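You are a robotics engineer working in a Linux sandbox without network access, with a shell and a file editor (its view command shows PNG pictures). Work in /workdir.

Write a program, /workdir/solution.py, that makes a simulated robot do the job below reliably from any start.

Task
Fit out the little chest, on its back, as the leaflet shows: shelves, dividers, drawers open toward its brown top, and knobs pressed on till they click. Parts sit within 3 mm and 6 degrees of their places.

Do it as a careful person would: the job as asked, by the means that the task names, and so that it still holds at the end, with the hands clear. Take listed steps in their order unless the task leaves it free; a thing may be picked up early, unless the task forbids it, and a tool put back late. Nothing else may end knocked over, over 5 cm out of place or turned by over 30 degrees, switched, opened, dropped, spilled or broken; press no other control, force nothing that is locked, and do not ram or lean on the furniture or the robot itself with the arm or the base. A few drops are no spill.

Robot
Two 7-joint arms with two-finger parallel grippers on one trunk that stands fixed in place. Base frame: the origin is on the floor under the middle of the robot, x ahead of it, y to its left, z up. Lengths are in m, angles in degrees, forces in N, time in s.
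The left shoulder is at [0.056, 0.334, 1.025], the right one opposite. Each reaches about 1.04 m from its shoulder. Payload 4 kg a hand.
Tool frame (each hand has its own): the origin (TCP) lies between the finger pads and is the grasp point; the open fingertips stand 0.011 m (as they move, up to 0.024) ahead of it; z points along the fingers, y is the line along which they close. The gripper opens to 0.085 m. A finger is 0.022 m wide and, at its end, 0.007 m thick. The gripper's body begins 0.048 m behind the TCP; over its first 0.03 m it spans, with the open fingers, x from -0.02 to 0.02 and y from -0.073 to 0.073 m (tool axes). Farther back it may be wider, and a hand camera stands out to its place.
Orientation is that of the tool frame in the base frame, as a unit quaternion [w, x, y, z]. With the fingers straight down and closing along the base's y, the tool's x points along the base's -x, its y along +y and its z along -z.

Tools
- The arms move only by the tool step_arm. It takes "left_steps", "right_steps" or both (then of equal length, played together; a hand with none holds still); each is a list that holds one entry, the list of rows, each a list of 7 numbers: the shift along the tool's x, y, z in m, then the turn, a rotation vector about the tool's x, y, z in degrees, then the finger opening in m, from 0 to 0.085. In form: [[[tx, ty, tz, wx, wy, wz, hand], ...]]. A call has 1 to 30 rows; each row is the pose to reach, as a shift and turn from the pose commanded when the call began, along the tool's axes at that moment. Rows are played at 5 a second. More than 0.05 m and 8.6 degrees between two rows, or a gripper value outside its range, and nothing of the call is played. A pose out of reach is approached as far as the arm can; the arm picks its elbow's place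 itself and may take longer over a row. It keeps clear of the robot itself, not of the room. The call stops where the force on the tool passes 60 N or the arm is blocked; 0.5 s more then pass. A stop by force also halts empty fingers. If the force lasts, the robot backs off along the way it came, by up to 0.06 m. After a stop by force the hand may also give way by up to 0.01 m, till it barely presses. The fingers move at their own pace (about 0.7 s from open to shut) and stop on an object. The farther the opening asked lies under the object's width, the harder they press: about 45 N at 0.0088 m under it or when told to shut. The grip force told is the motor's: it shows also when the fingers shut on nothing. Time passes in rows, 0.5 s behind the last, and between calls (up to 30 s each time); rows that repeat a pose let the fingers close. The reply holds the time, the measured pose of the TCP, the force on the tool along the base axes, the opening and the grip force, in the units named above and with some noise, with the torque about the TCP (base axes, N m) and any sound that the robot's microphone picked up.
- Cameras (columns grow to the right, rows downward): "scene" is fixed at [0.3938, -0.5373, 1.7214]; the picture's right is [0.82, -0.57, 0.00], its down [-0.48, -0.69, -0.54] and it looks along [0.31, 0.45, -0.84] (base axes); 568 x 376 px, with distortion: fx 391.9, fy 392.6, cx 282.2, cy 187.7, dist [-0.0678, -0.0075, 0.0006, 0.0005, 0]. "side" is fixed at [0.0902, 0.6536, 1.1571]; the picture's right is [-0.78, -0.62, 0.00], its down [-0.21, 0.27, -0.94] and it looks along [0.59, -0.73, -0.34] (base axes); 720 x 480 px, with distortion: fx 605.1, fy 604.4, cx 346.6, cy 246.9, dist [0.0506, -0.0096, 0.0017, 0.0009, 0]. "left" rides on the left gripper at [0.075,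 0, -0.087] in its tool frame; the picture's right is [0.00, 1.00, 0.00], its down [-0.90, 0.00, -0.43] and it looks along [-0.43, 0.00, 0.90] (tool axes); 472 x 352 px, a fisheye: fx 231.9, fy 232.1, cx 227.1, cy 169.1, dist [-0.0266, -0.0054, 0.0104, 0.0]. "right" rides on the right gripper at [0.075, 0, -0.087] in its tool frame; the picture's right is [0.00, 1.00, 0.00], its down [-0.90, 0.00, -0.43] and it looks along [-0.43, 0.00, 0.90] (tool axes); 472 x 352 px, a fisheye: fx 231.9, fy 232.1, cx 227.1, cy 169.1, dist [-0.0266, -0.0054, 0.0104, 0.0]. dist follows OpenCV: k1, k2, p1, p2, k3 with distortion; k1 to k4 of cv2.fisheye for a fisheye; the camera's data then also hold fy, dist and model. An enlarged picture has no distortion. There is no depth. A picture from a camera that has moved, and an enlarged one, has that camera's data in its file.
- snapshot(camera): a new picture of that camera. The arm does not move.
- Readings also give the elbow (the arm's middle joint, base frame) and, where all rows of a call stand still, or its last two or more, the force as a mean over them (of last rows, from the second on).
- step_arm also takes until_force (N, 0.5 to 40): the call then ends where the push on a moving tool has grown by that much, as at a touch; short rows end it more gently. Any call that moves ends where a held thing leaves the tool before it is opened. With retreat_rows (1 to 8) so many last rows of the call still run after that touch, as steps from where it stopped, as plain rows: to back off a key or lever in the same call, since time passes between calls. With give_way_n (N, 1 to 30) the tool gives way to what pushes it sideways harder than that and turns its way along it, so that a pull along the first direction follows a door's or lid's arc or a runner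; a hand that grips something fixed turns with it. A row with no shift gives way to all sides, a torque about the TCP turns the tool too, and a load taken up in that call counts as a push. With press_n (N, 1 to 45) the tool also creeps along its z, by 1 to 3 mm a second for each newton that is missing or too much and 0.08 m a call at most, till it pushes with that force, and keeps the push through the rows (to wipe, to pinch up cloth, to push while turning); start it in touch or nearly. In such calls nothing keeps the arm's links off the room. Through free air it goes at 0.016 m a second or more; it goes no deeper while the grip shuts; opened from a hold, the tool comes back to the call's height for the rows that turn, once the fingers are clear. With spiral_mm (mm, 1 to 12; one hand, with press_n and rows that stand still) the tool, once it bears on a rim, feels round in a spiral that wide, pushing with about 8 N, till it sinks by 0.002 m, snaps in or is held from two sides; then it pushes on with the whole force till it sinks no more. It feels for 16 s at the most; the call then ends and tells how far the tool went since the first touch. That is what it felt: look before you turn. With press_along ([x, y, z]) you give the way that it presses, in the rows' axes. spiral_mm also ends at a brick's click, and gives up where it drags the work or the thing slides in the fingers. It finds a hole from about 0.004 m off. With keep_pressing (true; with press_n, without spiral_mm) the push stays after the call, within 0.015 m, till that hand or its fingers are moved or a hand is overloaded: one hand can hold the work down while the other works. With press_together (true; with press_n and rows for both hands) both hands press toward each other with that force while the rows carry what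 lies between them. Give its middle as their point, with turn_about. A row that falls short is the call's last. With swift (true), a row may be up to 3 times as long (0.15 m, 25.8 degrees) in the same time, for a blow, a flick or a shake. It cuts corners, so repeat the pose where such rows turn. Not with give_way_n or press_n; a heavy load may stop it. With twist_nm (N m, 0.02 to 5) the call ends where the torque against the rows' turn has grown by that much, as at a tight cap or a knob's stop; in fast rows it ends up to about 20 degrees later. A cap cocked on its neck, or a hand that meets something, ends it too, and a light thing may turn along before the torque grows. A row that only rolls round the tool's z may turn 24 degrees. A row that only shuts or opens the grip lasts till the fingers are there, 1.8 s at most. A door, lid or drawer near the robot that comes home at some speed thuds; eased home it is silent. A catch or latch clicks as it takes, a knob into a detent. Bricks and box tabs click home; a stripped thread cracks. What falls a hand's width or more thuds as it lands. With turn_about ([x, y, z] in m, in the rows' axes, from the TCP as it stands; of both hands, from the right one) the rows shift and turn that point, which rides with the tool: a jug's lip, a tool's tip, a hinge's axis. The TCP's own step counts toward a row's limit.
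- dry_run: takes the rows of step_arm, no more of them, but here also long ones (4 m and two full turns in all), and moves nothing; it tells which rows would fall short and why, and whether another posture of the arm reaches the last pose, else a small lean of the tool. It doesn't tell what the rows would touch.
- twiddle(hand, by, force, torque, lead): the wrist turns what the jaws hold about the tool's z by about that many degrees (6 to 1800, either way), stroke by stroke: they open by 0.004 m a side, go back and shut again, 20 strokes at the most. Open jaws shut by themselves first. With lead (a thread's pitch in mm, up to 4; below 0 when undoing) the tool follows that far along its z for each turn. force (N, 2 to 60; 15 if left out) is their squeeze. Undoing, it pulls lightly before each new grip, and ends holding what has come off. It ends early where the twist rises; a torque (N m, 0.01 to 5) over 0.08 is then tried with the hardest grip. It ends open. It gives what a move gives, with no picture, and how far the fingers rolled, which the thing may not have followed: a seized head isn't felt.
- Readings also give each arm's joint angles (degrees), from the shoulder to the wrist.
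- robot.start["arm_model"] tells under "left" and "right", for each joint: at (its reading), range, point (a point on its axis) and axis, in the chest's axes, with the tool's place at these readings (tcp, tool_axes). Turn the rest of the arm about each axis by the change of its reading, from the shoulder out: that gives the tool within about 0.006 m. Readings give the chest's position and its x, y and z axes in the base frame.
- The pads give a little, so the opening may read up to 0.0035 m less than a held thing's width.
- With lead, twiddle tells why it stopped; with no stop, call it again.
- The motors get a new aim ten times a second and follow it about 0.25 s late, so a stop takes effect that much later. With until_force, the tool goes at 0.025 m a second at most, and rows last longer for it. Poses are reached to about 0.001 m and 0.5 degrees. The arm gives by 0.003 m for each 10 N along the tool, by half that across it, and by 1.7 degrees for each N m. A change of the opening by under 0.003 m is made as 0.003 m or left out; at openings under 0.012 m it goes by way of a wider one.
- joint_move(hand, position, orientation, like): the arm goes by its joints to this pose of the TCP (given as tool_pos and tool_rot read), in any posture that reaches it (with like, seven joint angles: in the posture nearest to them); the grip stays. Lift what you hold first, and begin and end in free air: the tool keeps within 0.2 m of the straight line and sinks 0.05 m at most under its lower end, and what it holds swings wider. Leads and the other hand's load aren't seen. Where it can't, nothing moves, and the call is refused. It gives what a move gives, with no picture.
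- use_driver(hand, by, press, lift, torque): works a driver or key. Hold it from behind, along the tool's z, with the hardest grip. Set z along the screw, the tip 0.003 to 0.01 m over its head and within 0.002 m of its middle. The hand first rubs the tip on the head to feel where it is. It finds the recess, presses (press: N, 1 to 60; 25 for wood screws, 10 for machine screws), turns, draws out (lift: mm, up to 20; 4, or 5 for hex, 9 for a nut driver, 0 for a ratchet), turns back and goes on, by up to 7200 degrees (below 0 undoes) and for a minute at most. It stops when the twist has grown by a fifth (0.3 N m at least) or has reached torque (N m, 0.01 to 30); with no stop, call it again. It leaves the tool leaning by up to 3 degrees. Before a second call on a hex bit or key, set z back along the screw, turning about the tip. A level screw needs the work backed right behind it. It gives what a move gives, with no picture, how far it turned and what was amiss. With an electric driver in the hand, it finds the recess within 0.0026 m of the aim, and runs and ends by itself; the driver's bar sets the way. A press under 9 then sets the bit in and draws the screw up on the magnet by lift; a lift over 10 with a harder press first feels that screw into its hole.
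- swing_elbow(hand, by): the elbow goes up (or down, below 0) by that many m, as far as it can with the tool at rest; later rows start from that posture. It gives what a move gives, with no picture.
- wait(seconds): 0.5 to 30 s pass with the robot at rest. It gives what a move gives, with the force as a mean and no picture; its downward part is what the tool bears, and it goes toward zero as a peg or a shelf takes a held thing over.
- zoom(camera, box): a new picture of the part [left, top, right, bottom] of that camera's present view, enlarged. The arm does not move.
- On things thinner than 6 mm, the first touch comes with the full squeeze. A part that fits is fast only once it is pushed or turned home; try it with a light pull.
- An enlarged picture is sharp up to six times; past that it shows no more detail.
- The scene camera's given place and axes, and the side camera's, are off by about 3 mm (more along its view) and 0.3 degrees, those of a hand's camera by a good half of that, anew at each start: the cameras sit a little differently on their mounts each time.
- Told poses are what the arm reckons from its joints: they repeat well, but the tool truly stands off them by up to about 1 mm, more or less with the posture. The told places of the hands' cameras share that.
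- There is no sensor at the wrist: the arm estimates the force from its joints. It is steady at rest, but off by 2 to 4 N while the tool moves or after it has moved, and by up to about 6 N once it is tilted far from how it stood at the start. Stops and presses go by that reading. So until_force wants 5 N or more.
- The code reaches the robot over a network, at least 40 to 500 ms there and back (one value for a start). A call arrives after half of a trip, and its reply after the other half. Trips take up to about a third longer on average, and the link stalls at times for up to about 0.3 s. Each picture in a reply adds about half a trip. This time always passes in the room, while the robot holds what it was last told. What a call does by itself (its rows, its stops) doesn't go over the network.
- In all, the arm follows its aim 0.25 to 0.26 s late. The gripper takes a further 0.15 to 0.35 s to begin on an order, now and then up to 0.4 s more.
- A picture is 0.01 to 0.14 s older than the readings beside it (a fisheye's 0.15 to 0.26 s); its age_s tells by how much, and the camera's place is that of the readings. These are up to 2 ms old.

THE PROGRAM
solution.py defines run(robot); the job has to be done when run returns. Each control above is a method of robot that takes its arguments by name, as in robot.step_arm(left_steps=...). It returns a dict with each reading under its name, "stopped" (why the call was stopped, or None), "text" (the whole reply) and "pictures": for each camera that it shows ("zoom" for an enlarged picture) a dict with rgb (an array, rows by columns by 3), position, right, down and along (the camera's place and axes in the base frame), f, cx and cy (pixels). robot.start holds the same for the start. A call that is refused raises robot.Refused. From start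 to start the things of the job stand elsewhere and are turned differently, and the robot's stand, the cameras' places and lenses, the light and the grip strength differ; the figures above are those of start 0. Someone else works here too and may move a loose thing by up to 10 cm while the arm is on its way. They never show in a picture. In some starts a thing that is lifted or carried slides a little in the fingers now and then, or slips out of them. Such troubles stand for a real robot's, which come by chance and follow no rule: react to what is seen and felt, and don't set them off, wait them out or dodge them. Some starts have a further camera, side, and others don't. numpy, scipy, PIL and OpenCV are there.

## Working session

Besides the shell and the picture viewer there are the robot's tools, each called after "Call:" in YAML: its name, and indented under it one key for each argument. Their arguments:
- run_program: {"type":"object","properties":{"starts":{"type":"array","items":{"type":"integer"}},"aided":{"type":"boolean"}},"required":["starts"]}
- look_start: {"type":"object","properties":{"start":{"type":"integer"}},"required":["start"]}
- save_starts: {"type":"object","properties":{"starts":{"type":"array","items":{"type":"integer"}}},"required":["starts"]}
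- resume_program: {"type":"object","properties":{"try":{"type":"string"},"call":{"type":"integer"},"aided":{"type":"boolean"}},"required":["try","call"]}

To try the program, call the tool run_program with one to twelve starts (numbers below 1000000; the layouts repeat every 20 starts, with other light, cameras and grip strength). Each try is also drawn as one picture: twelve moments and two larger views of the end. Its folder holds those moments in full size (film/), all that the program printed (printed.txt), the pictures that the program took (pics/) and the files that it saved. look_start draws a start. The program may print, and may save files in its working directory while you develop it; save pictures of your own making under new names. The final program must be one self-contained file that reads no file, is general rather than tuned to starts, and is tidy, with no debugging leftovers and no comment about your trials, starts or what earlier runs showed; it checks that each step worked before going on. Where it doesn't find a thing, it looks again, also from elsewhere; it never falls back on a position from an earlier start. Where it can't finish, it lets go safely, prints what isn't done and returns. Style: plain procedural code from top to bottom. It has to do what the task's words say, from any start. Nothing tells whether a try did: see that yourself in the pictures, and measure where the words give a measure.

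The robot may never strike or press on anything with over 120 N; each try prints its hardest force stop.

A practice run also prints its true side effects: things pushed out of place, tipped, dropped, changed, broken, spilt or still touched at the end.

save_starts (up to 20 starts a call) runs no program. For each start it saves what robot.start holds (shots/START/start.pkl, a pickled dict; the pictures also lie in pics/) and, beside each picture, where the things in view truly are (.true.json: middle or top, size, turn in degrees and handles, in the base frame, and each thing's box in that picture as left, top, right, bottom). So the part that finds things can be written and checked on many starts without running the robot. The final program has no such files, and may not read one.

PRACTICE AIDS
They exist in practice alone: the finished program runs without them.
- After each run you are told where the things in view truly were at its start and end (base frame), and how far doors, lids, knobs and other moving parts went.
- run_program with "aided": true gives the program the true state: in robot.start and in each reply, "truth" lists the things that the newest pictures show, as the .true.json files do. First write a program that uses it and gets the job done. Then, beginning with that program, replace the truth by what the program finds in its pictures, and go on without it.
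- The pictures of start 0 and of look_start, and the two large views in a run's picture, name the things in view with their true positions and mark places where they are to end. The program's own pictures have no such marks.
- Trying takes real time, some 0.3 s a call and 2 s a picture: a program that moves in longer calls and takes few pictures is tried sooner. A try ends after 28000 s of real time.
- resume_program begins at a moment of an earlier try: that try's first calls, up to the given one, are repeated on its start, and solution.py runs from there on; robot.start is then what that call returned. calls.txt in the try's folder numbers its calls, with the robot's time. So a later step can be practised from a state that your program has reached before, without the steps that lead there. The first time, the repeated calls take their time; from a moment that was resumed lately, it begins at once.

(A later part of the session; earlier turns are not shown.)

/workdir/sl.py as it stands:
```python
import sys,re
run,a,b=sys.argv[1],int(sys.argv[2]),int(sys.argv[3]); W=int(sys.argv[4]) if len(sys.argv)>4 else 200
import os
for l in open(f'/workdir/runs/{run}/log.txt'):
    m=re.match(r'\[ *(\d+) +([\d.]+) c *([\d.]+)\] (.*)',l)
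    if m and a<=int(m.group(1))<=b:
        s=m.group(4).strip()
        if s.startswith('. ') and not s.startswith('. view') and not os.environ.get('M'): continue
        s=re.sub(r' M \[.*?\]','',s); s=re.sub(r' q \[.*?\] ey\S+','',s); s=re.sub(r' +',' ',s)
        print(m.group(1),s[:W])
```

```bash
cd /workdir && cat src/d_plan.py; M=1 python3 sl.py 014_start74 95 112 220
```

```text
# ---------------------------------------------------------------- choosing how to hold a part

TILTS = (-35, -25, -16, -8, 0, 8, 16, 25, 35, 45)
HOVER, SLACK, TIGHT = 0.02, 0.007, 0.003


def tool_frame(tip, closing, back, width):
    """The tool's pose with its fingertips' middle at a point, closing along one direction and reaching in from another."""
    return frame(tip + back * fingertip(width), np.c_[np.cross(closing, -back), closing, -back])


def side_grasps(part):
    """Grasps across a board or a drawer, from each of its sides, with the fingers tilted more or less."""
    ways = []
    for closing, quarter, tilt in product((X, -X, Y, -Y, Z, -Z), range(0, 360, 90), TILTS):
        width = 2 * np.abs(closing) @ part.half
        if width > 0.08:
            continue
        out, along, back = about(closing, quarter + np.array([0, 90, tilt])) @ (X if closing[2] else Z)
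        deep, long = np.abs([out, along]) @ part.half
        thin = min(deep, long) if tilt == 45 else deep
        room = 2 * thin - min(0.007, thin) - 0.001 - 0.011 * abs(np.sin(np.radians(tilt)))
        bite = min(0.008, room / np.cos(np.radians(tilt)))
        shifts = [0, -0.4 * long, 0.4 * long] if long > 0.05 or part.name == "divider" else [0]
        by_edges = part.kind == "board" and width > 0.01
        rolls = (0, -5, 5, -9, 9, -13, 13) if part.kind == "board" and quarter == 0 and not by_edges else (0,)
        for shift, roll in product([long - min(0.007, long)] if tilt == 45 else shifts, rolls):
            anchor = out * (deep - min(0.007, deep)) + along * shift
            pose = tool_frame(anchor - back * bite, closing, back, width)
            cost = (tilt / 30) ** 2 + (roll / 7) ** 2 + 0.8 * (shift != 0) + 2 * (width > 0.07) + 3 * (quarter != 0)
            ways.append((turned(pose, roll * X, anchor), pose, width, cost, by_edges))
    return ways


def peg_grasps(part):
    """Grasps on a drawer's peg, with the fingertips resting on its front, for one that stands far off."""
    ways = []
    for yaw, tilt in product(range(0, 360, 20), (-45, -35, -25, 25, 35, 45)):
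        closing = about(Z, yaw) @ Y
        back = about(closing, tilt) @ Z
        tip = (part.half[2] - 0.0012) * Z + 0.0005 * unit(back * (1, 1, 0)) + 0.011 * unit(Z - back * back[2])
        pose = tool_frame(tip, closing, back, 2 * PEG_RADIUS)
        ways.append((pose, pose, 2 * PEG_RADIUS, 6.0, True))
    return ways


def skew_grasps(part):
    """Grasps across a drawer with one finger lower than the other, for one that lies far off."""
    ways = []
    for closing, side, roll, tilt, end in product((Y, -Y, Z, -Z), (-1, 1), (-25, -15, 15, 25), (-16, 0, 16), (-1, 1)):
        out, angle = side * np.cross(X, closing), np.radians(abs(roll))
        across, deep = np.abs([closing, out]) @ part.half
        bite = 0.009 + across * np.tan(angle)
        width = 2 * across * np.cos(angle) + (2 * bite - 0.009) * np.sin(angle)
        anchor = out * (deep - bite) + end * max(0.4 * part.half[0], 0.016) * X
        pose = turned(tool_frame(anchor, closing, about(closing, tilt) @ out, width), roll * X, anchor)
        ways.append((pose, pose, round(width, 3), 9 + (roll / 15) ** 2, True))
    return ways


def knob_grasps():
    """Grasps across a knob's head, and by its ends for one that lies hemmed in."""
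    sides = [(Y, about(Y, quarter + tilt) @ Z, (tilt / 30) ** 2 + 1.5 * (quarter != 0)) for quarter, tilt in product(range(0, 360, 90), TILTS)]
    ways = []
    for closing, back, cost in sides + [(Z, X, 5.0), (-Z, X, 5.0)]:
        for bite, shift, extra in ((0.004, 0, 0), (0.004, 0.005, 2), (0.004, -0.005, 2), (-0.0015, 0, 3)):
            if bite > 0 or back[2] > 0.65:
                pose = tool_frame(np.cross(closing, back) * shift - back * bite, closing, back, 2 * HEAD_RADIUS)
                ways.append((pose, pose, 2 * HEAD_RADIUS, cost + extra, closing is not Y))
    return ways


@lru_cache(None)
def grasps(name):
    """Ways to hold a part, in its frame: the tool's pose as it grips and once the part is free, the width, a cost,
    and whether the grasp only serves to move the part about."""
    part = next(part for part in S.parts if part.name == name)
    ways = knob_grasps() if part.kind == "knob" else side_grasps(part)
    if part.kind == "drawer":
        ways += peg_grasps(part) + skew_grasps(part)
    gripping, carrying, width, cost, makeshift = map(np.array, zip(*ways))
    return SimpleNamespace(gripping=gripping, carrying=carrying, width=width, cost=cost, makeshift=makeshift)


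def clearance(poses, openings, boxes, most=0.008):
    """How far the hand stays from the boxes at each pose."""
    room = np.zeros(len(poses))
    for opening in np.unique(openings):
        for chunk in np.array_split(np.flatnonzero(openings == opening), 1 + len(poses) // 500):
            room[chunk] = gap(carry(poses[chunk], hand_points(opening)), boxes, most)
    return room


def open_for(width, slack=SLACK):
    return np.minimum(width + 2 * slack, FULL_OPEN)


def entry_height(part):
    """How far above its place a part first meets the chest or the peg."""
    return {"knob": PEG_HEIGHT, "divider": DIVIDER[2]}.get(part.name, DEPTH)


def taking_cost(hand, part, poses, tools, widths, slack=SLACK):
    """The cost of each grasp (columns) on the part at each of the poses (rows), for taking it up or setting it down.
    With less than the usual slack, the fingers may graze things."""
    graze = (SLACK - slack) / 3
    tools, widths = poses[:, None] @ tools, np.broadcast_to(widths, (len(poses), len(widths)))
    cost = strain(hand, raised(tools, 0.012)) + np.where(np.abs(tools[..., 2, 1]) < 0.85, 4 * np.abs(tools[..., 2, 1]), np.inf)
    cost += 8 * np.maximum(side_of(hand) * (S.bench[1, 3] - tools[..., 1, 3]) - 0.1, 0)
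    able = np.isfinite(cost)
    floor = np.minimum(*(clearance(tools[able], opening, ground_boxes()) for opening in (widths[able], open_for(widths[able], slack))))
    cost[able] += np.where(floor > 0.0002 - graze, 0, np.inf)
    able = np.isfinite(cost)
    room = np.minimum(*(clearance(withdrawn(tools[able], up), open_for(widths[able], slack), obstacles(part)) for up in (0, 0.025)))
    cost[able] += np.where(room > 0.001 - graze, ((0.008 - room) / 0.004) ** 2, np.inf)
    return cost


def spare_height(part, tools, widths):
    """How far above its place the fingers have to let the part go, to keep clear of its neighbours."""
    spare = np.full(len(tools), np.inf)
    for height in np.arange(0, {"divider": 0.0021, "knob": 0.0001}.get(part.name, 0.031), 0.002):
        left = np.flatnonzero(np.isinf(spare))
        spare[left[clearance(raised(tools[left], height), widths[left] + SLACK, obstacles(part)) > 0.0015]] = height
    return spare


def fitting_cost(hand, part, goals, ways):
    """The cost of each grasp (columns) for fitting the part at each of the goals (rows)."""
    tools = goals[:, None] @ ways.carrying
    cost = np.maximum(strain(hand, tools), strain(hand, raised(tools, entry_height(part) + HOVER)))
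    eye = (tools @ S.mount[hand])[..., :3, 3] - raised(goals, part.half[2])[:, None, :3, 3]
    cost += (np.maximum(np.degrees(np.arccos(unit(eye)[..., 2])) - 45, 0) / 8) ** 2 + np.where(ways.makeshift, np.inf, 0)
    cost += np.where(tools[..., 2, 2] < -0.8, 0, np.inf)
    if part.kind == "knob":
        cost += 2 * dot(tools[..., :3, 1], unit((watch_pose(other(hand))[:3, 3] - tools[..., :3, 3]) * (1, 1, 0))) ** 2
    able = np.isfinite(cost)
    cost[able] += spare_height(part, tools[able], np.broadcast_to(ways.width, cost.shape)[able]) / 0.015
    return cost


def alike_poses(part, pose):
    """The poses in which the part looks the same."""
    return pose @ frame(R=about(Z, np.arange(0, 360, {"knob": 15, "board": 180, "drawer": 360}[part.kind])))


def resting_places(part):
    """Poses in which the part could be set down on free spots of the mat."""
    spots = carry(S.bench, grid(np.arange(-0.11, 0.13, 0.02), np.arange(-0.38, 0.39, 0.02), [MAT_Z + 0.008]))
    room = gap(spots[:, None], obstacles(part), 0.1) - 0.1 * np.abs(spots[:, 0] - 0.55)
    places = []
    for side in (-1, 1):
        mine = side * (spots[:, 1] - S.bench[1, 3]) > 0
        for spot in distinct(frame(spots[mine]), room[mine], 3, 0.07):
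            for R in STANCES[part.kind][:1 if part.kind == "board" else None]:
                middle = spot[:3, 3] + (np.abs(R[2]) @ part.half - 0.008) * Z
                places += list(frame(middle, about(Z, np.arange(0, 360, 30)) @ R))
    places = np.array(places)
    points = carry(places, skin([(np.eye(4), part.half)], 0.012))
    on_mat = np.ptp(ground(points.reshape(-1, 3)).reshape(len(places), -1), axis=1) == 0
    return places[on_mat & (gap(points, obstacles(part)) > 0.012)]


def meeting(hand, grasp, width, ways, ending):
    """For a board that one hand has in a grasp: a cost, the grasp in which the other hand can take it over, and its pose for that."""
    taker, opening = other(hand), open_for(SHELF[1])
    angles = np.degrees(np.arccos(np.clip(ways.carrying[:, :3, 2] @ grasp[:3, 2], -1, 1)))
    cost = np.where((angles > 60) & (angles < 120), ending.min(0) + ways.cost, np.inf)
    for way in np.argsort(cost)[:min(np.isfinite(cost).sum(), 40)]:
        second = ways.carrying[way]
        room = min(gap(carry(second, hand_points(opening)), hand_at(grasp, open_for(width))),
                   gap(carry(grasp, hand_points(open_for(width))), hand_at(second, opening)))
        z, y = -unit(grasp[:3, 2] + second[:3, 2]), side_of(hand) * unit(second[:3, 2] - grasp[:3, 2])
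        poses = frame(S.chest[:3, 3] + (-0.03, 0, 0.16), turn(grid([0], (-15, 0, 15), (-30, -15, 0, 15, 30))) @ np.array([np.cross(y, z), y, z]))
        effort = strain(hand, poses @ grasp) + np.maximum(strain(taker, poses @ second), strain(taker, poses @ second @ frame(-0.08 * Z)))
        if room > 0.012 and np.isfinite(effort.min()):
            return cost[way] + effort.min(), way, poses[effort.argmin()]
    return np.inf, None, None


def plan(part, seats, slack):
    """The hand, the grasp and the target for a part's next move: a seat, or else the other hand or a spot on the mat."""
    ways, sources = grasps(part.name), alike_poses(part, part.pose)
    if part.kind == "board" and not part.racked:
        sources = np.r_[sources, sources @ frame(R=about(X, 180))]
    goals = np.concatenate([alike_poses(part, seat.pose) for seat in seats])
    doubt = np.random.default_rng(part.misses).uniform(0, 3 * max(part.misses - 1, 0), len(ways.cost))
    take = {hand: taking_cost(hand, part, sources, ways.gripping, ways.width, slack) + ways.cost + doubt for hand in HANDS}
    ending = {hand: fitting_cost(hand, part, goals, ways) for hand in HANDS}

    def job(hand, way, target, seat=None, passing=None):
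        return SimpleNamespace(hand=hand, source=sources[take[hand][:, way].argmin()], gripping=ways.gripping[way], carrying=ways.carrying[way],
                               width=ways.width[way], slack=slack, target=target, seat=seat, passing=passing)

    def cheapest(costs):
        totals = np.array([take[hand].min(0) + costs[hand] for hand in HANDS])
        h, target, way = np.unravel_index(totals.argmin(), totals.shape)
        return totals.min(), HANDS[h], way, target

    def seat_of(goal):
        return goals[goal], seats[goal * len(seats) // len(goals)]

    cost, hand, way, goal = cheapest(ending)
    options = [] if part.adrift and part.kind == "drawer" else [(cost, job(hand, way, *seat_of(goal)))]
    if options and cost < 12:
        return options[0][1]
    for hand in HANDS if part.kind == "board" else ():
        first = take[hand].min(0)
        for way in np.argsort(first)[:min(np.isfinite(first).sum(), 12)]:
            cost, second, pose = meeting(hand, ways.carrying[way], ways.width[way], ways, ending[other(hand)])
            if pose is not None:
                passing = SimpleNamespace(pose=pose, grasp=ways.carrying[second], width=ways.width[second])
                options.append((first[way] + cost, job(hand, way, *seat_of(ending[other(hand)][:, second].argmin()), passing)))
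    places = resting_places(part)
    there = {hand: taking_cost(hand, part, places, ways.carrying, ways.width) for hand in HANDS}
    onward = ending
    for _ in range(3):
        rest = np.min([(there[hand] + ways.cost + onward[hand].min(0)).min(1) for hand in HANDS], 0)
        staging = {hand: there[hand] + rest[:, None] + 5 for hand in HANDS}
        onward = {hand: np.r_[ending[hand], staging[hand]] for hand in HANDS}
    cost, hand, way, place = cheapest(staging)
    cost, best = min(options + [(cost, job(hand, way, places[place]))], key=lambda option: option[0])
    return best if np.isfinite(cost) else None


def pointing():
    """Poses of the shut fingers, turned and tilted in various ways, with their lowest point at the origin."""
    angles = grid(np.arange(0, 360, 15), TILTS[:-1])
    R = about(Z, angles[:, 0]) @ DOWN @ about(Y, angles[:, 1])
    return frame(R[:, :, 0] * 0.011 * np.sign(np.round(R[:, 2, :1], 3)) - R[:, :, 2] * fingertip(0), R)


def plan_shove(part):
    """Poses of the shut fingers beside a part, and the shift by which they can push it to a freer and nearer spot; or None twice."""
    ways, solid = grasps(part.name), part_boxes(part, part.pose)
    shifts = np.multiply.outer((0.02, 0.045), about(Z, np.arange(0, 360, 30)) @ X).reshape(-1, 3)
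    shifts = shifts[vacant(part, shifted(part.pose, shifts / 2)) & vacant(part, shifted(part.pose, shifts))]
    goals = shifted(part.pose, shifts)
    handy = np.min([taking_cost(hand, part, goals, ways.gripping, ways.width).min(1) for hand in HANDS], 0)
    home = carry(S.bench, np.array([(-0.06, -0.25, 0), (-0.06, 0.25, 0)]))
    far = np.linalg.norm(goals[:, None, :3, 3] - home, axis=-1).min(1)
    middle = np.r_[part.pose[:2, 3], min(part.pose[2, 3], corners(part, part.pose)[:, 2].min() + 0.012)]
    for shift in shifts[np.argsort(np.minimum(handy, 15) + 60 * far)]:
        poses = shifted(pointing()[:, None], middle - np.outer(np.arange(0.006, 0.12, 0.003), unit(shift)))
        poses = poses[np.arange(len(poses)), (gap(carry(poses, hand_points(0)), solid) > 0.004).argmax(1)]
        room = np.minimum(*(clearance(T, np.zeros(len(T)), obstacles(part) + ground_boxes()) for T in (poses, shifted(poses, shift))))
        able = (room > 0.001) & np.isfinite(np.minimum(*(strain(hand, raised(poses, 0.02)) for hand in HANDS)))
        if able.any():
            return poses[able], shift
    return None, None


def leaflet():
    """The seats in the chest, in the order in which they are to be filled."""
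    across = about(Z, -90)
    seats = [("shelf", frame((*place, -SHELF[2] / 2), across)) for place in SHELF_PLACES]
    seats += [("divider", frame((*place, -DIVIDER[2] / 2))) for place in DIVIDER_PLACES]
    drawers = [(colour, frame((*place, DRAWER_SEAT), across)) for colour, _, place in DRAWERS]
    seats += drawers + [("knob", raised(pose, KNOB_SEAT)) for _, pose in drawers]
    return [SimpleNamespace(name=name, pose=S.chest @ pose, part=None) for name, pose in seats]
95 . r n1 [ 0.627 -0.199 0.832] err [-0.3 -0.4 -0.2] 0.3 F [2.5, -0.1, 0.0] w74.4
96 . r n5 [ 0.627 -0.198 0.814] err [ 0.5 -0. -0.4] 0.4 F [1.4, -0.1, -1.0] w74.4 {'until_force': 10}
97 . r n1 [ 0.627 -0.198 0.814] err [0.2 0.2 0.1] 0.2 F [1.0, -0.4, -1.5] w60.7 T
98 . r n4 [ 0.627 -0.198 0.83 ] err [-0.1 0.4 -0.2] 0.2 F [2.2, 0.1, -2.9] w60.7
99 . l n0 [0.33 0.4 0.97] err [ 0.3 0. -0.2] 0.2 F [0.9, 1.4, -1.8] w85.2 {'joint': 1}
100 . l n1 [0.33 0.4 0.97] err [ 0.3 0. -0.2] 0.2 F [0.9, 1.4, -1.9] w85.2
101 . r n4 [ 0.626 -0.198 0.965] err [-0.8 0.1 0.4] 0.3 F [2.1, -0.7, -1.6] w60.7
101 REFUSED it found no way there; nothing moved
103 . r n24 [0.557 0.294 0.961] err [ 19.8 -26.3 -3.3] 4.6 F [1.9, 0.2, -2.8] w60.7 ['right hand out of reach, approached as far as the arm can: row 24 (row 24: the arm would meet the other arm; short by 0.034 m and 4.0 degr
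103 REFUSED it found no way there; nothing moved
105 . r n24 [0.557 0.294 0.96 ] err [ 19.8 -26.2 103.4] 4.6 F [1.1, 0.8, -2.4] w60.7 ['right hand out of reach, approached as far as the arm can: row 1 (row 1: the arm would meet the other arm; short by 0.003 m and 0.0 degre
106 . r n1 [0.557 0.294 0.96 ] err [0. 0. 0.1] 0.0 F [1.0, 0.1, -1.9] w67.2 T ['heard: thud']
108 . r n6 [0.557 0.295 0.972] err [ -0.4 -1.2 -23.5] 0.0 F [0.1, 0.4, -2.5] w67.2 ['right hand out of reach, approached as far as the arm can: row 3 (row 3: the arm would meet the other arm; short by 0.008 m and 0.0 degrees
110 . r n4 [0.557 0.294 1.122] err [ 0. -0.9 0.2] 0.3 F [1.0, 0.6, -2.1] w85.2
111 . r n0 [ 0.461 -0.21 1.122] err [0.2 0. 0.3] 0.3 F [1.4, 0.5, -1.9] w85.2 {'joint': 1}
112 . r n3 [ 0.461 -0.211 1.011] err [ 0.3 -0.8 0.2] 0.0 F [2.1, 0.3, 0.6] w85.2
```

```bash
cd /workdir && cat src/c_find.py
```

```text
# ---------------------------------------------------------------- finding the chest and the parts

# The ways in which parts may rest.
STANCES = {"drawer": [np.eye(3), about(X, 90), about(X, -90), about(Y, 90), about(Y, -90)],
           "knob": [np.eye(3), about(Y, 90), about(Y, 180)],
           "board": [np.eye(3), about(X, 90), about(Y, 90)]}
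IN_RACK = [np.eye(3), about(X, 4.5), about(X, -4.5)]

# The middles of the patches that cover the bench, from the chest.
PATCHES = [(0, 0)] + [(x, y) for y in (0.18, -0.2, 0.37, -0.42) for x in (-0.07, 0.13)] + [(0.26, -0.25), (0.13, 0)]


def spot_chest(view):
    """The chest's pose in a picture, or None."""
    balance(view)
    points = grid(np.arange(0.35, 0.95, 0.006), np.arange(-0.5, 0.5, 0.006), [NOMINAL_RIM])
    pattern = grid((-0.045, 0, 0.045), (-0.045, 0, 0.045), [0])
    points = points[sum(coloured(points + shift, [view], "white") for shift in pattern) > 5]
    poses = frame(points[:, None], about(Z, np.arange(0, 360, 5))).reshape(-1, 4, 4)
    best, spread = (2.2, None), (0.005, 0.005, 0.005, 0.3, 0.3, 2.5)
    for pose in sift(S.chest_looks, poses, [view], 0.004, None, 5, 0.008):
        pose, backing = fit(S.chest_looks, home_in(S.chest_looks, pose, [view], spread), [view], spread)
        merit = backing + likeness(S.chest_looks, pose[None], [view], 0.001)[0]
        if backing > 0.45 and merit > best[0]:
            best = merit, pose
    return best[1]


def calibrate(views):
    """Fit the chest, how the cameras sit on their mounts and how the arms differ, to pictures of the chest."""
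    sightings = []
    for view in views:
        balance(view)
        spread = (0.003, 0.003, 0.003, 0.4, 0.4, 0.5)
        pose, backing = fit(S.chest_looks, home_in(S.chest_looks, S.chest, [view], spread), [view], spread)
        if backing > 0.45:
            sightings.append((view, inverse(camera(view)) @ pose))
    if len(sightings) < len(views):
        return False

    def unpack(steps):
        return S.chest @ nudge(steps[:6]), dict(zip(HANDS, nudge(steps[6:18].reshape(2, 6)))), dict(zip(HANDS, (steps[18:], -steps[18:])))

    def misfit(steps):
        chest, mounts, arms = unpack(steps)
        seen = [difference(chest, shifted(view.told, arms[view.hand]) @ mounts[view.hand] @ pose) for view, pose in sightings]
        return np.r_[np.ravel(np.divide(seen, [0.0003] * 3 + [0.1] * 3)), difference(level(chest), chest) / 0.03,
                     steps[6:18] / np.tile([0.0015, 0.0015, 0.003] + [0.2] * 3, 2), steps[18:] / 0.0006]

    S.chest, S.mount_error, S.arm_error = unpack(least_squares(misfit, np.zeros(21), x_scale="jac").x)
    S.bench = frame(S.chest[:3, 3], about(Z, 90 * np.round(np.degrees(np.arctan2(S.chest[1, 0], S.chest[0, 0])) / 90)))
    return True


def aligned(view, blockers):
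    """The picture, with its camera's place corrected by the chest's edges."""
    spread = (0.001, 0.001, 0.0007, 0.05, 0.05, 0.15)
    chest, backing = fit(S.chest_looks, S.chest, [view], spread, blockers, reaches=(0.0025, 0.0015, 0.001, 0.0006))
    log("   chest", view.hand, "backing %.2f" % backing, dstr(S.chest, chest))  #DBG
    if backing > 0.35:
        view.fix = S.chest @ inverse(chest)
    return view


def new_part(name):
    widths = {colour: width for colour, width, _ in DRAWERS}
    half = np.array({"shelf": SHELF, "divider": DIVIDER, "knob": KNOB}.get(name) or (widths[name], DRAWER_DEPTH, DRAWER_HEIGHT)) / 2
    kind = "drawer" if name in widths else "knob" if name == "knob" else "board"
    looks = drawer_shape(half, name) if kind == "drawer" else knob_shape() if kind == "knob" else board_shape(half, True)
    return SimpleNamespace(name=name, kind=kind, half=half, looks=looks, colour={"board": "wood", "knob": "white"}.get(kind, name),
                           pose=None, spot=None, slot=None, racked=kind == "board", adrift=False, placed=False, tries=0, misses=0)


def set_racked(part, racked):
    if part.kind == "board":
        part.racked, part.looks = racked, board_shape(part.half, racked)


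def ground(points):
    """The height of the mat or the table under the points."""
    local = carry(inverse(S.bench), points)[..., :2]
    return S.bench[2, 3] + np.where(((local > MAT[0]) & (local < MAT[1])).all(-1), MAT_Z, TABLE_Z)


def rested(part, pose):
    """The pose laid flat on the ground if it nearly is so, else None."""
    axis = np.abs(pose[2, :3]).argmax()
    flat = turned(pose, np.degrees(np.cross(pose[:3, axis] * np.sign(pose[2, axis]), Z)), pose[:3, 3])
    flat[2, 3] = ground(pose[None, :3, 3])[0] + part.half[axis]
    distance, angle = apart(pose, flat)
    return flat if distance < (0.006 if part.racked else 0.003) and angle < 3 else None


def around(part):
    """The things that may hide a part or lie under it."""
    return chest_boxes(S.chest) + loose_boxes(part) + ([] if part.racked else rack_boxes())


def vacant(part, poses):
    """Whether the part could lie at the poses without reaching into other things or into the ground."""
    core = grid(np.linspace(-0.8, 0.8, 9), (-0.5, 0.5), (-0.5, 0.6)) * part.half
    ends = corners(part, poses, -0.003)
    return (gap(carry(poses, core), around(part) + room_boxes(), 0.002) > 0.0005) & (ends[..., 2].min(-1) > ground(ends).min(-1) - 0.003)


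def guesses(part, views, R, near=None):
    """Poses at which the part could rest on the bench, turned by R and any yaw, as far as its colour tells."""
    spacing = 0.004 if part.kind == "drawer" else 0.003
    spots = carry(S.bench, grid(*[np.arange(a, b, spacing) for a, b in zip(*BENCH)], [0]))
    if near:
        spots = spots[np.linalg.norm(spots[:, :2] - near[0][:2], axis=1) < near[1]]
    height = np.abs(R[2]) @ part.half
    spots[:, 2] = ground(spots) + 2 * height
    colour = "lit" if part.racked else part.colour
    least = 0.3 if near and part.kind == "drawer" else 0.5
    spots = spots[coloured(spots, views, colour, least) >= (1 if part.kind == "drawer" else min(2, len(views)))]
    spots = spots[gap(spots[:, None] - np.outer((1, 1.7), height * Z), around(part) + room_boxes(), 0.002) > 0]
    if part.kind == "knob":
        return frame(spots[:, None] - height * Z, about(Z, np.arange(0, 360, 30 if abs(R[2, 2]) < 0.5 else 360)) @ R).reshape(-1, 4, 4)
    step = np.degrees(0.004 / np.linalg.norm(part.half[:2]))
    turns = about(Z, np.arange(0, 360 if part.kind == "drawer" else 180, step)) @ R
    ends = [spots[:, None] + turns @ X * (1, 1, 0) * share * part.half[0] for share in (-0.7, -0.35, 0.35, 0.7)]
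    likely = sum(coloured(end, views, colour, least) > 0 for end in ends) >= 3
    mark = (part.half[2] - PLATE / 2 if part.kind == "drawer" else part.half[2] * R[2, 2]) * Z
    return frame(spots[:, None] - height * Z - turns @ mark * (1, 1, 0), turns)[likely]


def leeway(part, pose, flat):
    """How far a part may differ from a guess, along its own axes; less so for one that lies flat on the ground."""
    turning = np.degrees(0.003 / np.linalg.norm(part.half[:2]))
    leaning = {"drawer": (7, 7, 7), "knob": (4, 4, 4), "board": (2, 1, 1)}[part.kind]
    up = np.abs(pose[2, :3])
    spread = np.r_[np.full(3, 0.003 if part.kind == "drawer" else 0.002), up * turning + (1 - up) * leaning]
    return np.where(np.r_[up > 0.9, up < 0.9] & flat, np.repeat((0.0004, 0.1), 3), spread)


def settle(part, guess, views, flat, refine=fit):
    """Improve a guess at a part's pose, and tell its edges' support, its likeness and its merit."""
    pose, backing = refine(part.looks, guess, views, 1.5 * leeway(part, guess, flat), around(part))
    alike = likeness(part.looks, pose[None], views, 0.001)[0]
    log_candidate(part, pose, backing, alike)  #DBG
    return SimpleNamespace(pose=pose, backing=backing, alike=alike, flat=flat, merit=(backing + 0.4 * alike + 0.03 * flat) * vacant(part, pose))


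def likeliest(part, found, views):
    """The pose that the pictures bear out best, after polishing the few best; None if they bear out none."""
    found = sorted(found, key=lambda f: -f.merit)[:3]
    found += [settle(part, f.pose, views, f.flat and part.kind == "knob", polish) for f in found if found[0].backing < 0.8]
    found = [f for f in found if f.backing > 0.5 and f.backing + f.alike > 0.85 and f.merit > 0]
    return max(found, key=lambda f: f.merit).pose if found else None


def search(part, views, near=None):
    """Fits of a part where it seems to rest on the bench."""
    small, stances = part.kind == "knob", IN_RACK if part.racked else STANCES[part.kind]
    blur = 0.003 if part.kind == "drawer" else 0.002
    poses = [pose for R in stances for pose in sift(part.looks, guesses(part, views, R, near), views, blur, lambda T: vacant(part, T),
                                                    *((20 if abs(R[2, 2]) < 0.5 else 6, 0.002) if small else (4, 0.008)))]
    if small or not poses:
        return [settle(part, pose, views, True) for pose in poses]
    poses = np.array(poses)[np.argsort(-likeness(part.looks, np.array(poses), views, blur))[:7]]
    return [settle(part, home_in(part.looks, pose, views, leeway(part, pose, flat)), views, flat) for pose in poses for flat in (True, False)]


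def rummage(part, views, spot, reach):
    """Fits of a part however it lies, from guesses that lay one of its edges along one that the pictures show."""
    random, size, count = np.random.default_rng(S.rounds), np.linalg.norm(part.half), 150000
    spacing = 0.001 + reach / 200
    steps = np.arange(-reach, reach, spacing)
    points = grid(spot[0] + steps, spot[1] + steps, S.bench[2, 3] + np.arange(TABLE_Z, 0.03 + min(size, 0.05), spacing))
    points, directions = triangulate(points[np.linalg.norm(points[:, :2] - spot[:2], axis=1) < reach], views)
    nearby = points[:, None] + 0.003 * np.r_[np.eye(3), -np.eye(3)]
    tinted = sum(coloured(nearby, views, colour, 0.2) for colour in part.looks.names).max(1, initial=0) >= 3
    log("   edge points", len(points), tinted.sum())  #DBG
    if not tinted.any():
        return []

    def rolled(x):
        y = unit(np.cross(x, random.normal(size=x.shape)))
        return np.stack([x, y, np.cross(x, y)], -1)

    seen, own = (random.choice(np.flatnonzero(among), count) for among in (tinted, part.looks.crease))
    directions = directions[seen] * random.choice((-1, 1), (count, 1))
    poses = frame(points[seen], rolled(directions)) @ inverse(frame(part.looks.edge[own], rolled(part.looks.along[own])))
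    spread = np.repeat((min(0.003, size / 10), np.degrees(0.004 / max(size, 0.03))), 3)
    for scale in (1, 0.7, 0.45):
        kept = sift(part.looks, poses, views, scale * spread[0], lambda T: vacant(part, T), int(40 * scale), 0.005)
        if not kept:
            return []
        steps = np.r_[np.zeros((1, 6)), scale * spread * random.normal(size=(150, 6))]
        poses = (np.array(kept)[:, None] @ nudge(steps)).reshape(-1, 4, 4)
    return [settle(part, pose, views, False) for pose in kept]


def hollowness(part, view):
    """Above 0 where a picture shows the drawer open toward its +y, below 0 for its -y, 0 where it doesn't tell."""
    w, d, h = part.half
    eye = camera(view)[:3, 3]
    facing = dot(unit(eye - part.pose[:3, 3]), part.pose[:3, 1])
    side, heights, widths = np.sign(facing), np.linspace(0.012 - h, h - PLATE - 0.006, 12), np.linspace(0.012 - w, w - 0.012, 16)
    rim, inside = (carry(part.pose, np.r_[grid((inset - w, w - inset), [side * d], heights), grid(widths, [side * d], [inset - h])])
                   for inset in (WALL / 2, WALL + 0.003))
    seen = ~hidden(eye, rim, hand_boxes(view) + obstacles(part), 0.001)
    light = []
    for points in (rim, inside):
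        row, column, within = pixel_index(view, carry(inverse(camera(view)), points))
        light.append(np.log(shades(view)[row, column].mean(1) + 10))
        seen &= within
    if abs(facing) < 0.3 or seen.sum() < 20:
        return 0.0
    return side * (np.abs(light[0] - light[1])[seen].mean() - 0.19)


def squared(part, pose):
    """Of the poses in which a part looks the same, one with a board's z upward or a knob's y level."""
    if part.kind != "knob":
        return pose @ frame(R=about(X, 180)) if part.kind == "board" and pose[2, 2] < 0 else pose
    z = pose[:3, 2]
    y = unit(np.cross(Z, z) if abs(z[2]) < 0.9 else np.cross(z, X))
    return frame(pose[:3, 3], np.c_[np.cross(y, z), y, z])


def corners(part, pose, margin=0.0):
    return carry(pose, grid(*[(-1, 1)] * 3) * (part.half + margin))


def side_hands(point):
    return HANDS if point[1] > S.bench[1, 3] else HANDS[::-1]


def find_chest():
    """Find the chest, calibrate both hands' cameras on it, and return the pictures taken on the way."""
    for hand, spot in (("left", (0.63, 0.0)), ("right", (0.63, -0.1)), ("left", (0.7, 0.2)), ("right", (0.7, -0.3))):
        first = look([hand], np.r_[spot, NOMINAL_RIM - 0.03], 0.24, 0.4, Z - 0.3 * X)
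        S.chest = first and spot_chest(first)
        if S.chest is not None:
            break
    else:
        return None
    S.bench = frame(S.chest[:3, 3])
    for slant in (0.0, 0.25):
        close, wide = [], [first]
        for hand, side in (("left", 1), ("right", -1)):
            for turn_, roll in enumerate((130, -20)):
                close.append(look([hand], S.chest[:3, 3] - 0.01 * Z, 0.13, 0.27, Z - slant * X, side * roll))
                wide.append(look_over(hand, turn_))
            stand_by(hand, watch_pose(hand))
            close.append(picture(hand, ball(S.chest[:3, 3], 0.13)))
        if all(close) and calibrate(close):
            S.aim = {hand: tool(hand) for hand in HANDS}
            return [view for view in wide if view]
    return None


def look_over(hand, round_):
    """A picture of one side of the bench, from another direction in each round."""
    spot, radius, distance = ((0.02, 0.27), 0.21, 0.34) if hand == "left" else ((0.05, -0.33), 0.26, 0.39)
    slant = [(-0.1, -0.35), (-0.25, 0.3), (0.15, 0.0), (-0.4, -0.1), (0.1, 0.35)][round_ % 5]
    return look([hand], carry(S.bench, np.array([(*spot, -0.05)]))[0], radius, distance,
                (slant[0], slant[1] * (1 if hand == "left" else -1), 1))


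def new_rack(boards):
    """The rack that the boards were seen in."""
    half, middle = np.array(RACKS[boards[0].name]) / 2, np.mean([board.slot[:3, 3] for board in boards], 0)
    pose = frame((*middle[:2], ground(middle[None])[0] + RACK / 2), boards[0].slot[:3, :3])
    size = np.r_[boards[0].half[:2] + (0.0013, 0.0008), RACK / 2]
    rows = np.linspace(0.015 - half[1], half[1] - 0.015, len(boards))
    slots = [(frame(y * Y), size) for y in rows]
    bars = [box((-half[0], start, -half[2]), (half[0], end, half[2]))
            for start, end in zip(np.r_[-half[1], rows + size[1]], np.r_[rows - size[1], half[1]])]
    return SimpleNamespace(pose=pose, slots=slots, bars=bars, looks=rack_shape(half, slots))


def refit(rack, views):
    pose, backing = fit(rack.looks, rack.pose, views, (0.003, 0.003, 0.0003, 0.05, 0.05, 1.5), chest_boxes(S.chest) + loose_boxes(), reaches=(0.004, 0.002, 0.001, 0.0006))
    log("   rack", "backing %.2f" % backing, dstr(rack.pose, pose))  #DBG
    if backing > 0.45:
        rack.pose = pose


def take_stock(views, names):
    """Search the pictures for the parts with these names whose places aren't known."""
    for name in names:
        for part in S.parts:
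            if part.name == name and part.pose is None:
                pose = likeliest(part, search(part, views), views)
                if pose is None:
                    break
                part.pose, part.spot, part.adrift = squared(part, pose), pose[:3, 3], False
                if part.racked:
                    part.slot = level(pose)
        boards = [part for part in S.parts if part.name == name]
        if name not in S.racks and all(board.slot is not None for board in boards):
            S.racks[name] = new_rack(boards)
            refit(S.racks[name], views)


def inspect(part):
    """Take close looks at a part on the bench, to know its pose well and a drawer's open side; False if it isn't there."""
    size, views = np.linalg.norm(part.half), []
    for sides in ((1, -1), (1,), (-1,)):
        if part.kind != "knob" and abs(part.pose[2, 1]) < 0.7:
            across, along = part.pose[:3, 1], part.pose[:3, 0] * (0.3 if part.kind == "board" else 0)
            toward = [Z + 0.7 * s * across + t * along for s in sides for t in (-1, 1)]
        else:
            toward = about(Z, np.arange(0, 360, 30)) @ (Z + 0.65 * X)
        view = look(side_hands(part.spot)[:1], part.spot, size + 0.025, 0.185 + size, toward) or look(HANDS, part.spot, size + 0.025, 0.2 + size, toward)
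        views += [view] if view else []
        flat = rested(part, part.pose)
        found = views and search(part, views, (part.spot, 0.035 + part.half[2])) + [
            settle(part, part.pose if flat is None else flat, views, flat is not None)]
        pose = likeliest(part, found, views)
        part.pose = None if pose is None else squared(part, pose)
        log_part("inspect", part)  #DBG
        if pose is None:
            return False
        part.spot = pose[:3, 3]
        hollow = sum(hollowness(part, view) for view in views) if part.kind == "drawer" else 1
        if hollow < 0:
            part.pose = part.pose @ frame(R=about(Z, 180))
        if abs(hollow) > 0.08:
            return True
    part.adrift = True
    return True


def lodged(part, views, spot, reach):
    """Poses that a part may have if it has dropped into a free seat or into a slot of its rack, within that reach of a spot."""
    seats = [seat.pose for seat in S.seats if seat.name == part.name and seat.part is None]
    seats = [seat for seat in seats if np.linalg.norm(seat[:2, 3] - spot[:2]) < reach]
    poses = [raised(seat, height) for seat in seats for height in np.arange(0, entry_height(part), 0.005)]
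    mouths = [(raised(seat, -seat[2, 3] + S.chest[2, 3]), 0.025) for seat in seats if part.kind == "board"]
    if part.name in S.racks:
        rack = S.racks[part.name]
        mouths += [(raised(rack.pose @ slot, RACK / 2), RACK) for slot, _ in rack.slots]
    for mouth, depth in mouths:
        if np.linalg.norm(mouth[:2, 3] - spot[:2]) < reach:
            poses += sift(part.looks, cocked_poses(part, mouth, depth), views, 0.002, lambda T: vacant(part, T), 2, 0.005)
    return poses


def cocked_poses(part, mouth, depth):
    """Poses in which a board could stick in the mouth of a slot, down to that depth, turned in its own plane."""
    size = np.linalg.norm(part.half)
    angles = np.arange(0, 180, np.degrees(0.003 / size))
    shift, sunk, angle = grid(np.arange(-0.03, 0.031, 0.003), np.arange(0.001, depth, 0.004), angles).T
    R = about(Y, angle)
    poses = frame(np.c_[shift, 0 * shift, np.abs(R[:, 2]) @ part.half - sunk], R)
    return np.concatenate([mouth @ frame(R=lean) @ poses for lean in IN_RACK])


def pick_out(part, views, spot, radius):
    """A part's pose in three pictures of a spot's surroundings, however it lies, or None."""
    for rack in S.racks.values():
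        refit(rack, views)
    slots = [(rack.pose @ T, size) for rack in S.racks.values() for T, size in rack.slots]
    hints = []
    if part.kind == "board":
        set_racked(part, True)
        upright = likeliest(part, search(part, views, (spot, radius)), views)
        if upright is not None and any(np.linalg.norm(upright[:2, 3] - slot[:2, 3]) < 0.004 for slot, _ in slots):
            return upright
        set_racked(part, False)
        hints += [] if upright is None else [upright]
    lines = np.concatenate([skin(around(part), 0.0015, 2)] + [skin([slot], 0.0015) for slot in slots])
    for view in views:
        discount(view, around(part), lines, np.linalg.norm(spot - camera(view)[:3, 3]))
    hints += lodged(part, views, spot, radius)
    found = search(part, views, (spot, radius)) + rummage(part, views, spot, radius)
    return likeliest(part, found + [settle(part, pose, views, False) for pose in hints], views)


def hunt(part, spot, reach):
    """Look from three sides for a part within that reach of a spot; False if it doesn't show."""
    S.rounds += 1
    part.pose, radius = None, reach + np.linalg.norm(part.half)
    ways = about(Z, np.array([-80, 0, 80]) + 25 * (S.rounds % 3 - 1)) @ (Z - 0.45 * X)
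    views = [aligned(view, loose_boxes()) for way in ways if (view := look(side_hands(spot), spot, radius, 0.18 + radius, way))]
    pose = pick_out(part, views, spot, radius) if len(views) == 3 else None
    if pose is not None:
        part.pose, part.spot, part.adrift = squared(part, pose), pose[:3, 3], not part.racked and rested(part, pose) is None
    log_part("hunt %.3f %s %s v%d" % (reach, np.round(spot, 4).tolist(), part.adrift, views[0].n), part)  #DBG
    return pose is not None


def locate(part):
    """Make sure of a loose part's pose, and look round for it if it has fallen or been moved; False if it doesn't show."""
    spot = part.spot
    for reach in (0, 0.1, 0.2, 0.1):
        if reach:
            hunt(part, spot, reach)
        if part.pose is not None and (hunt(part, part.spot, 0.015) if part.adrift else inspect(part)):
            return True
    part.spot = None
    return False


def first_located(parts):
    """The first of the parts whose pose can be made sure of, a fallen one before the others; None if there is none."""
    known = [part for part in parts if part.spot is not None]
    known.sort(key=lambda part: part.tries + part.spot[0] + part.spot[1] - 3 * (part.pose is None or part.adrift))
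    return next(filter(locate, known), None)


def next_part(name):
    """A loose part of that name; if none is known, one found in wide looks or patch by patch. None if none shows."""
    loose, views = [part for part in S.parts if part.name == name and not part.placed], []
    part = first_located(loose)
    for patch in carry(S.bench, np.c_[PATCHES, np.full(len(PATCHES), -0.035)]):
        if part is None and len(views) < 10:
            S.rounds += 2
            views += [view for hand in HANDS for k in (0, 1) if (view := look_over(hand, S.rounds + k))]
            take_stock(views, [name])
            part = first_located(loose)
        if part is None and hunt(loose[0], patch, 0.13):
            part = first_located(loose)
    return part
```

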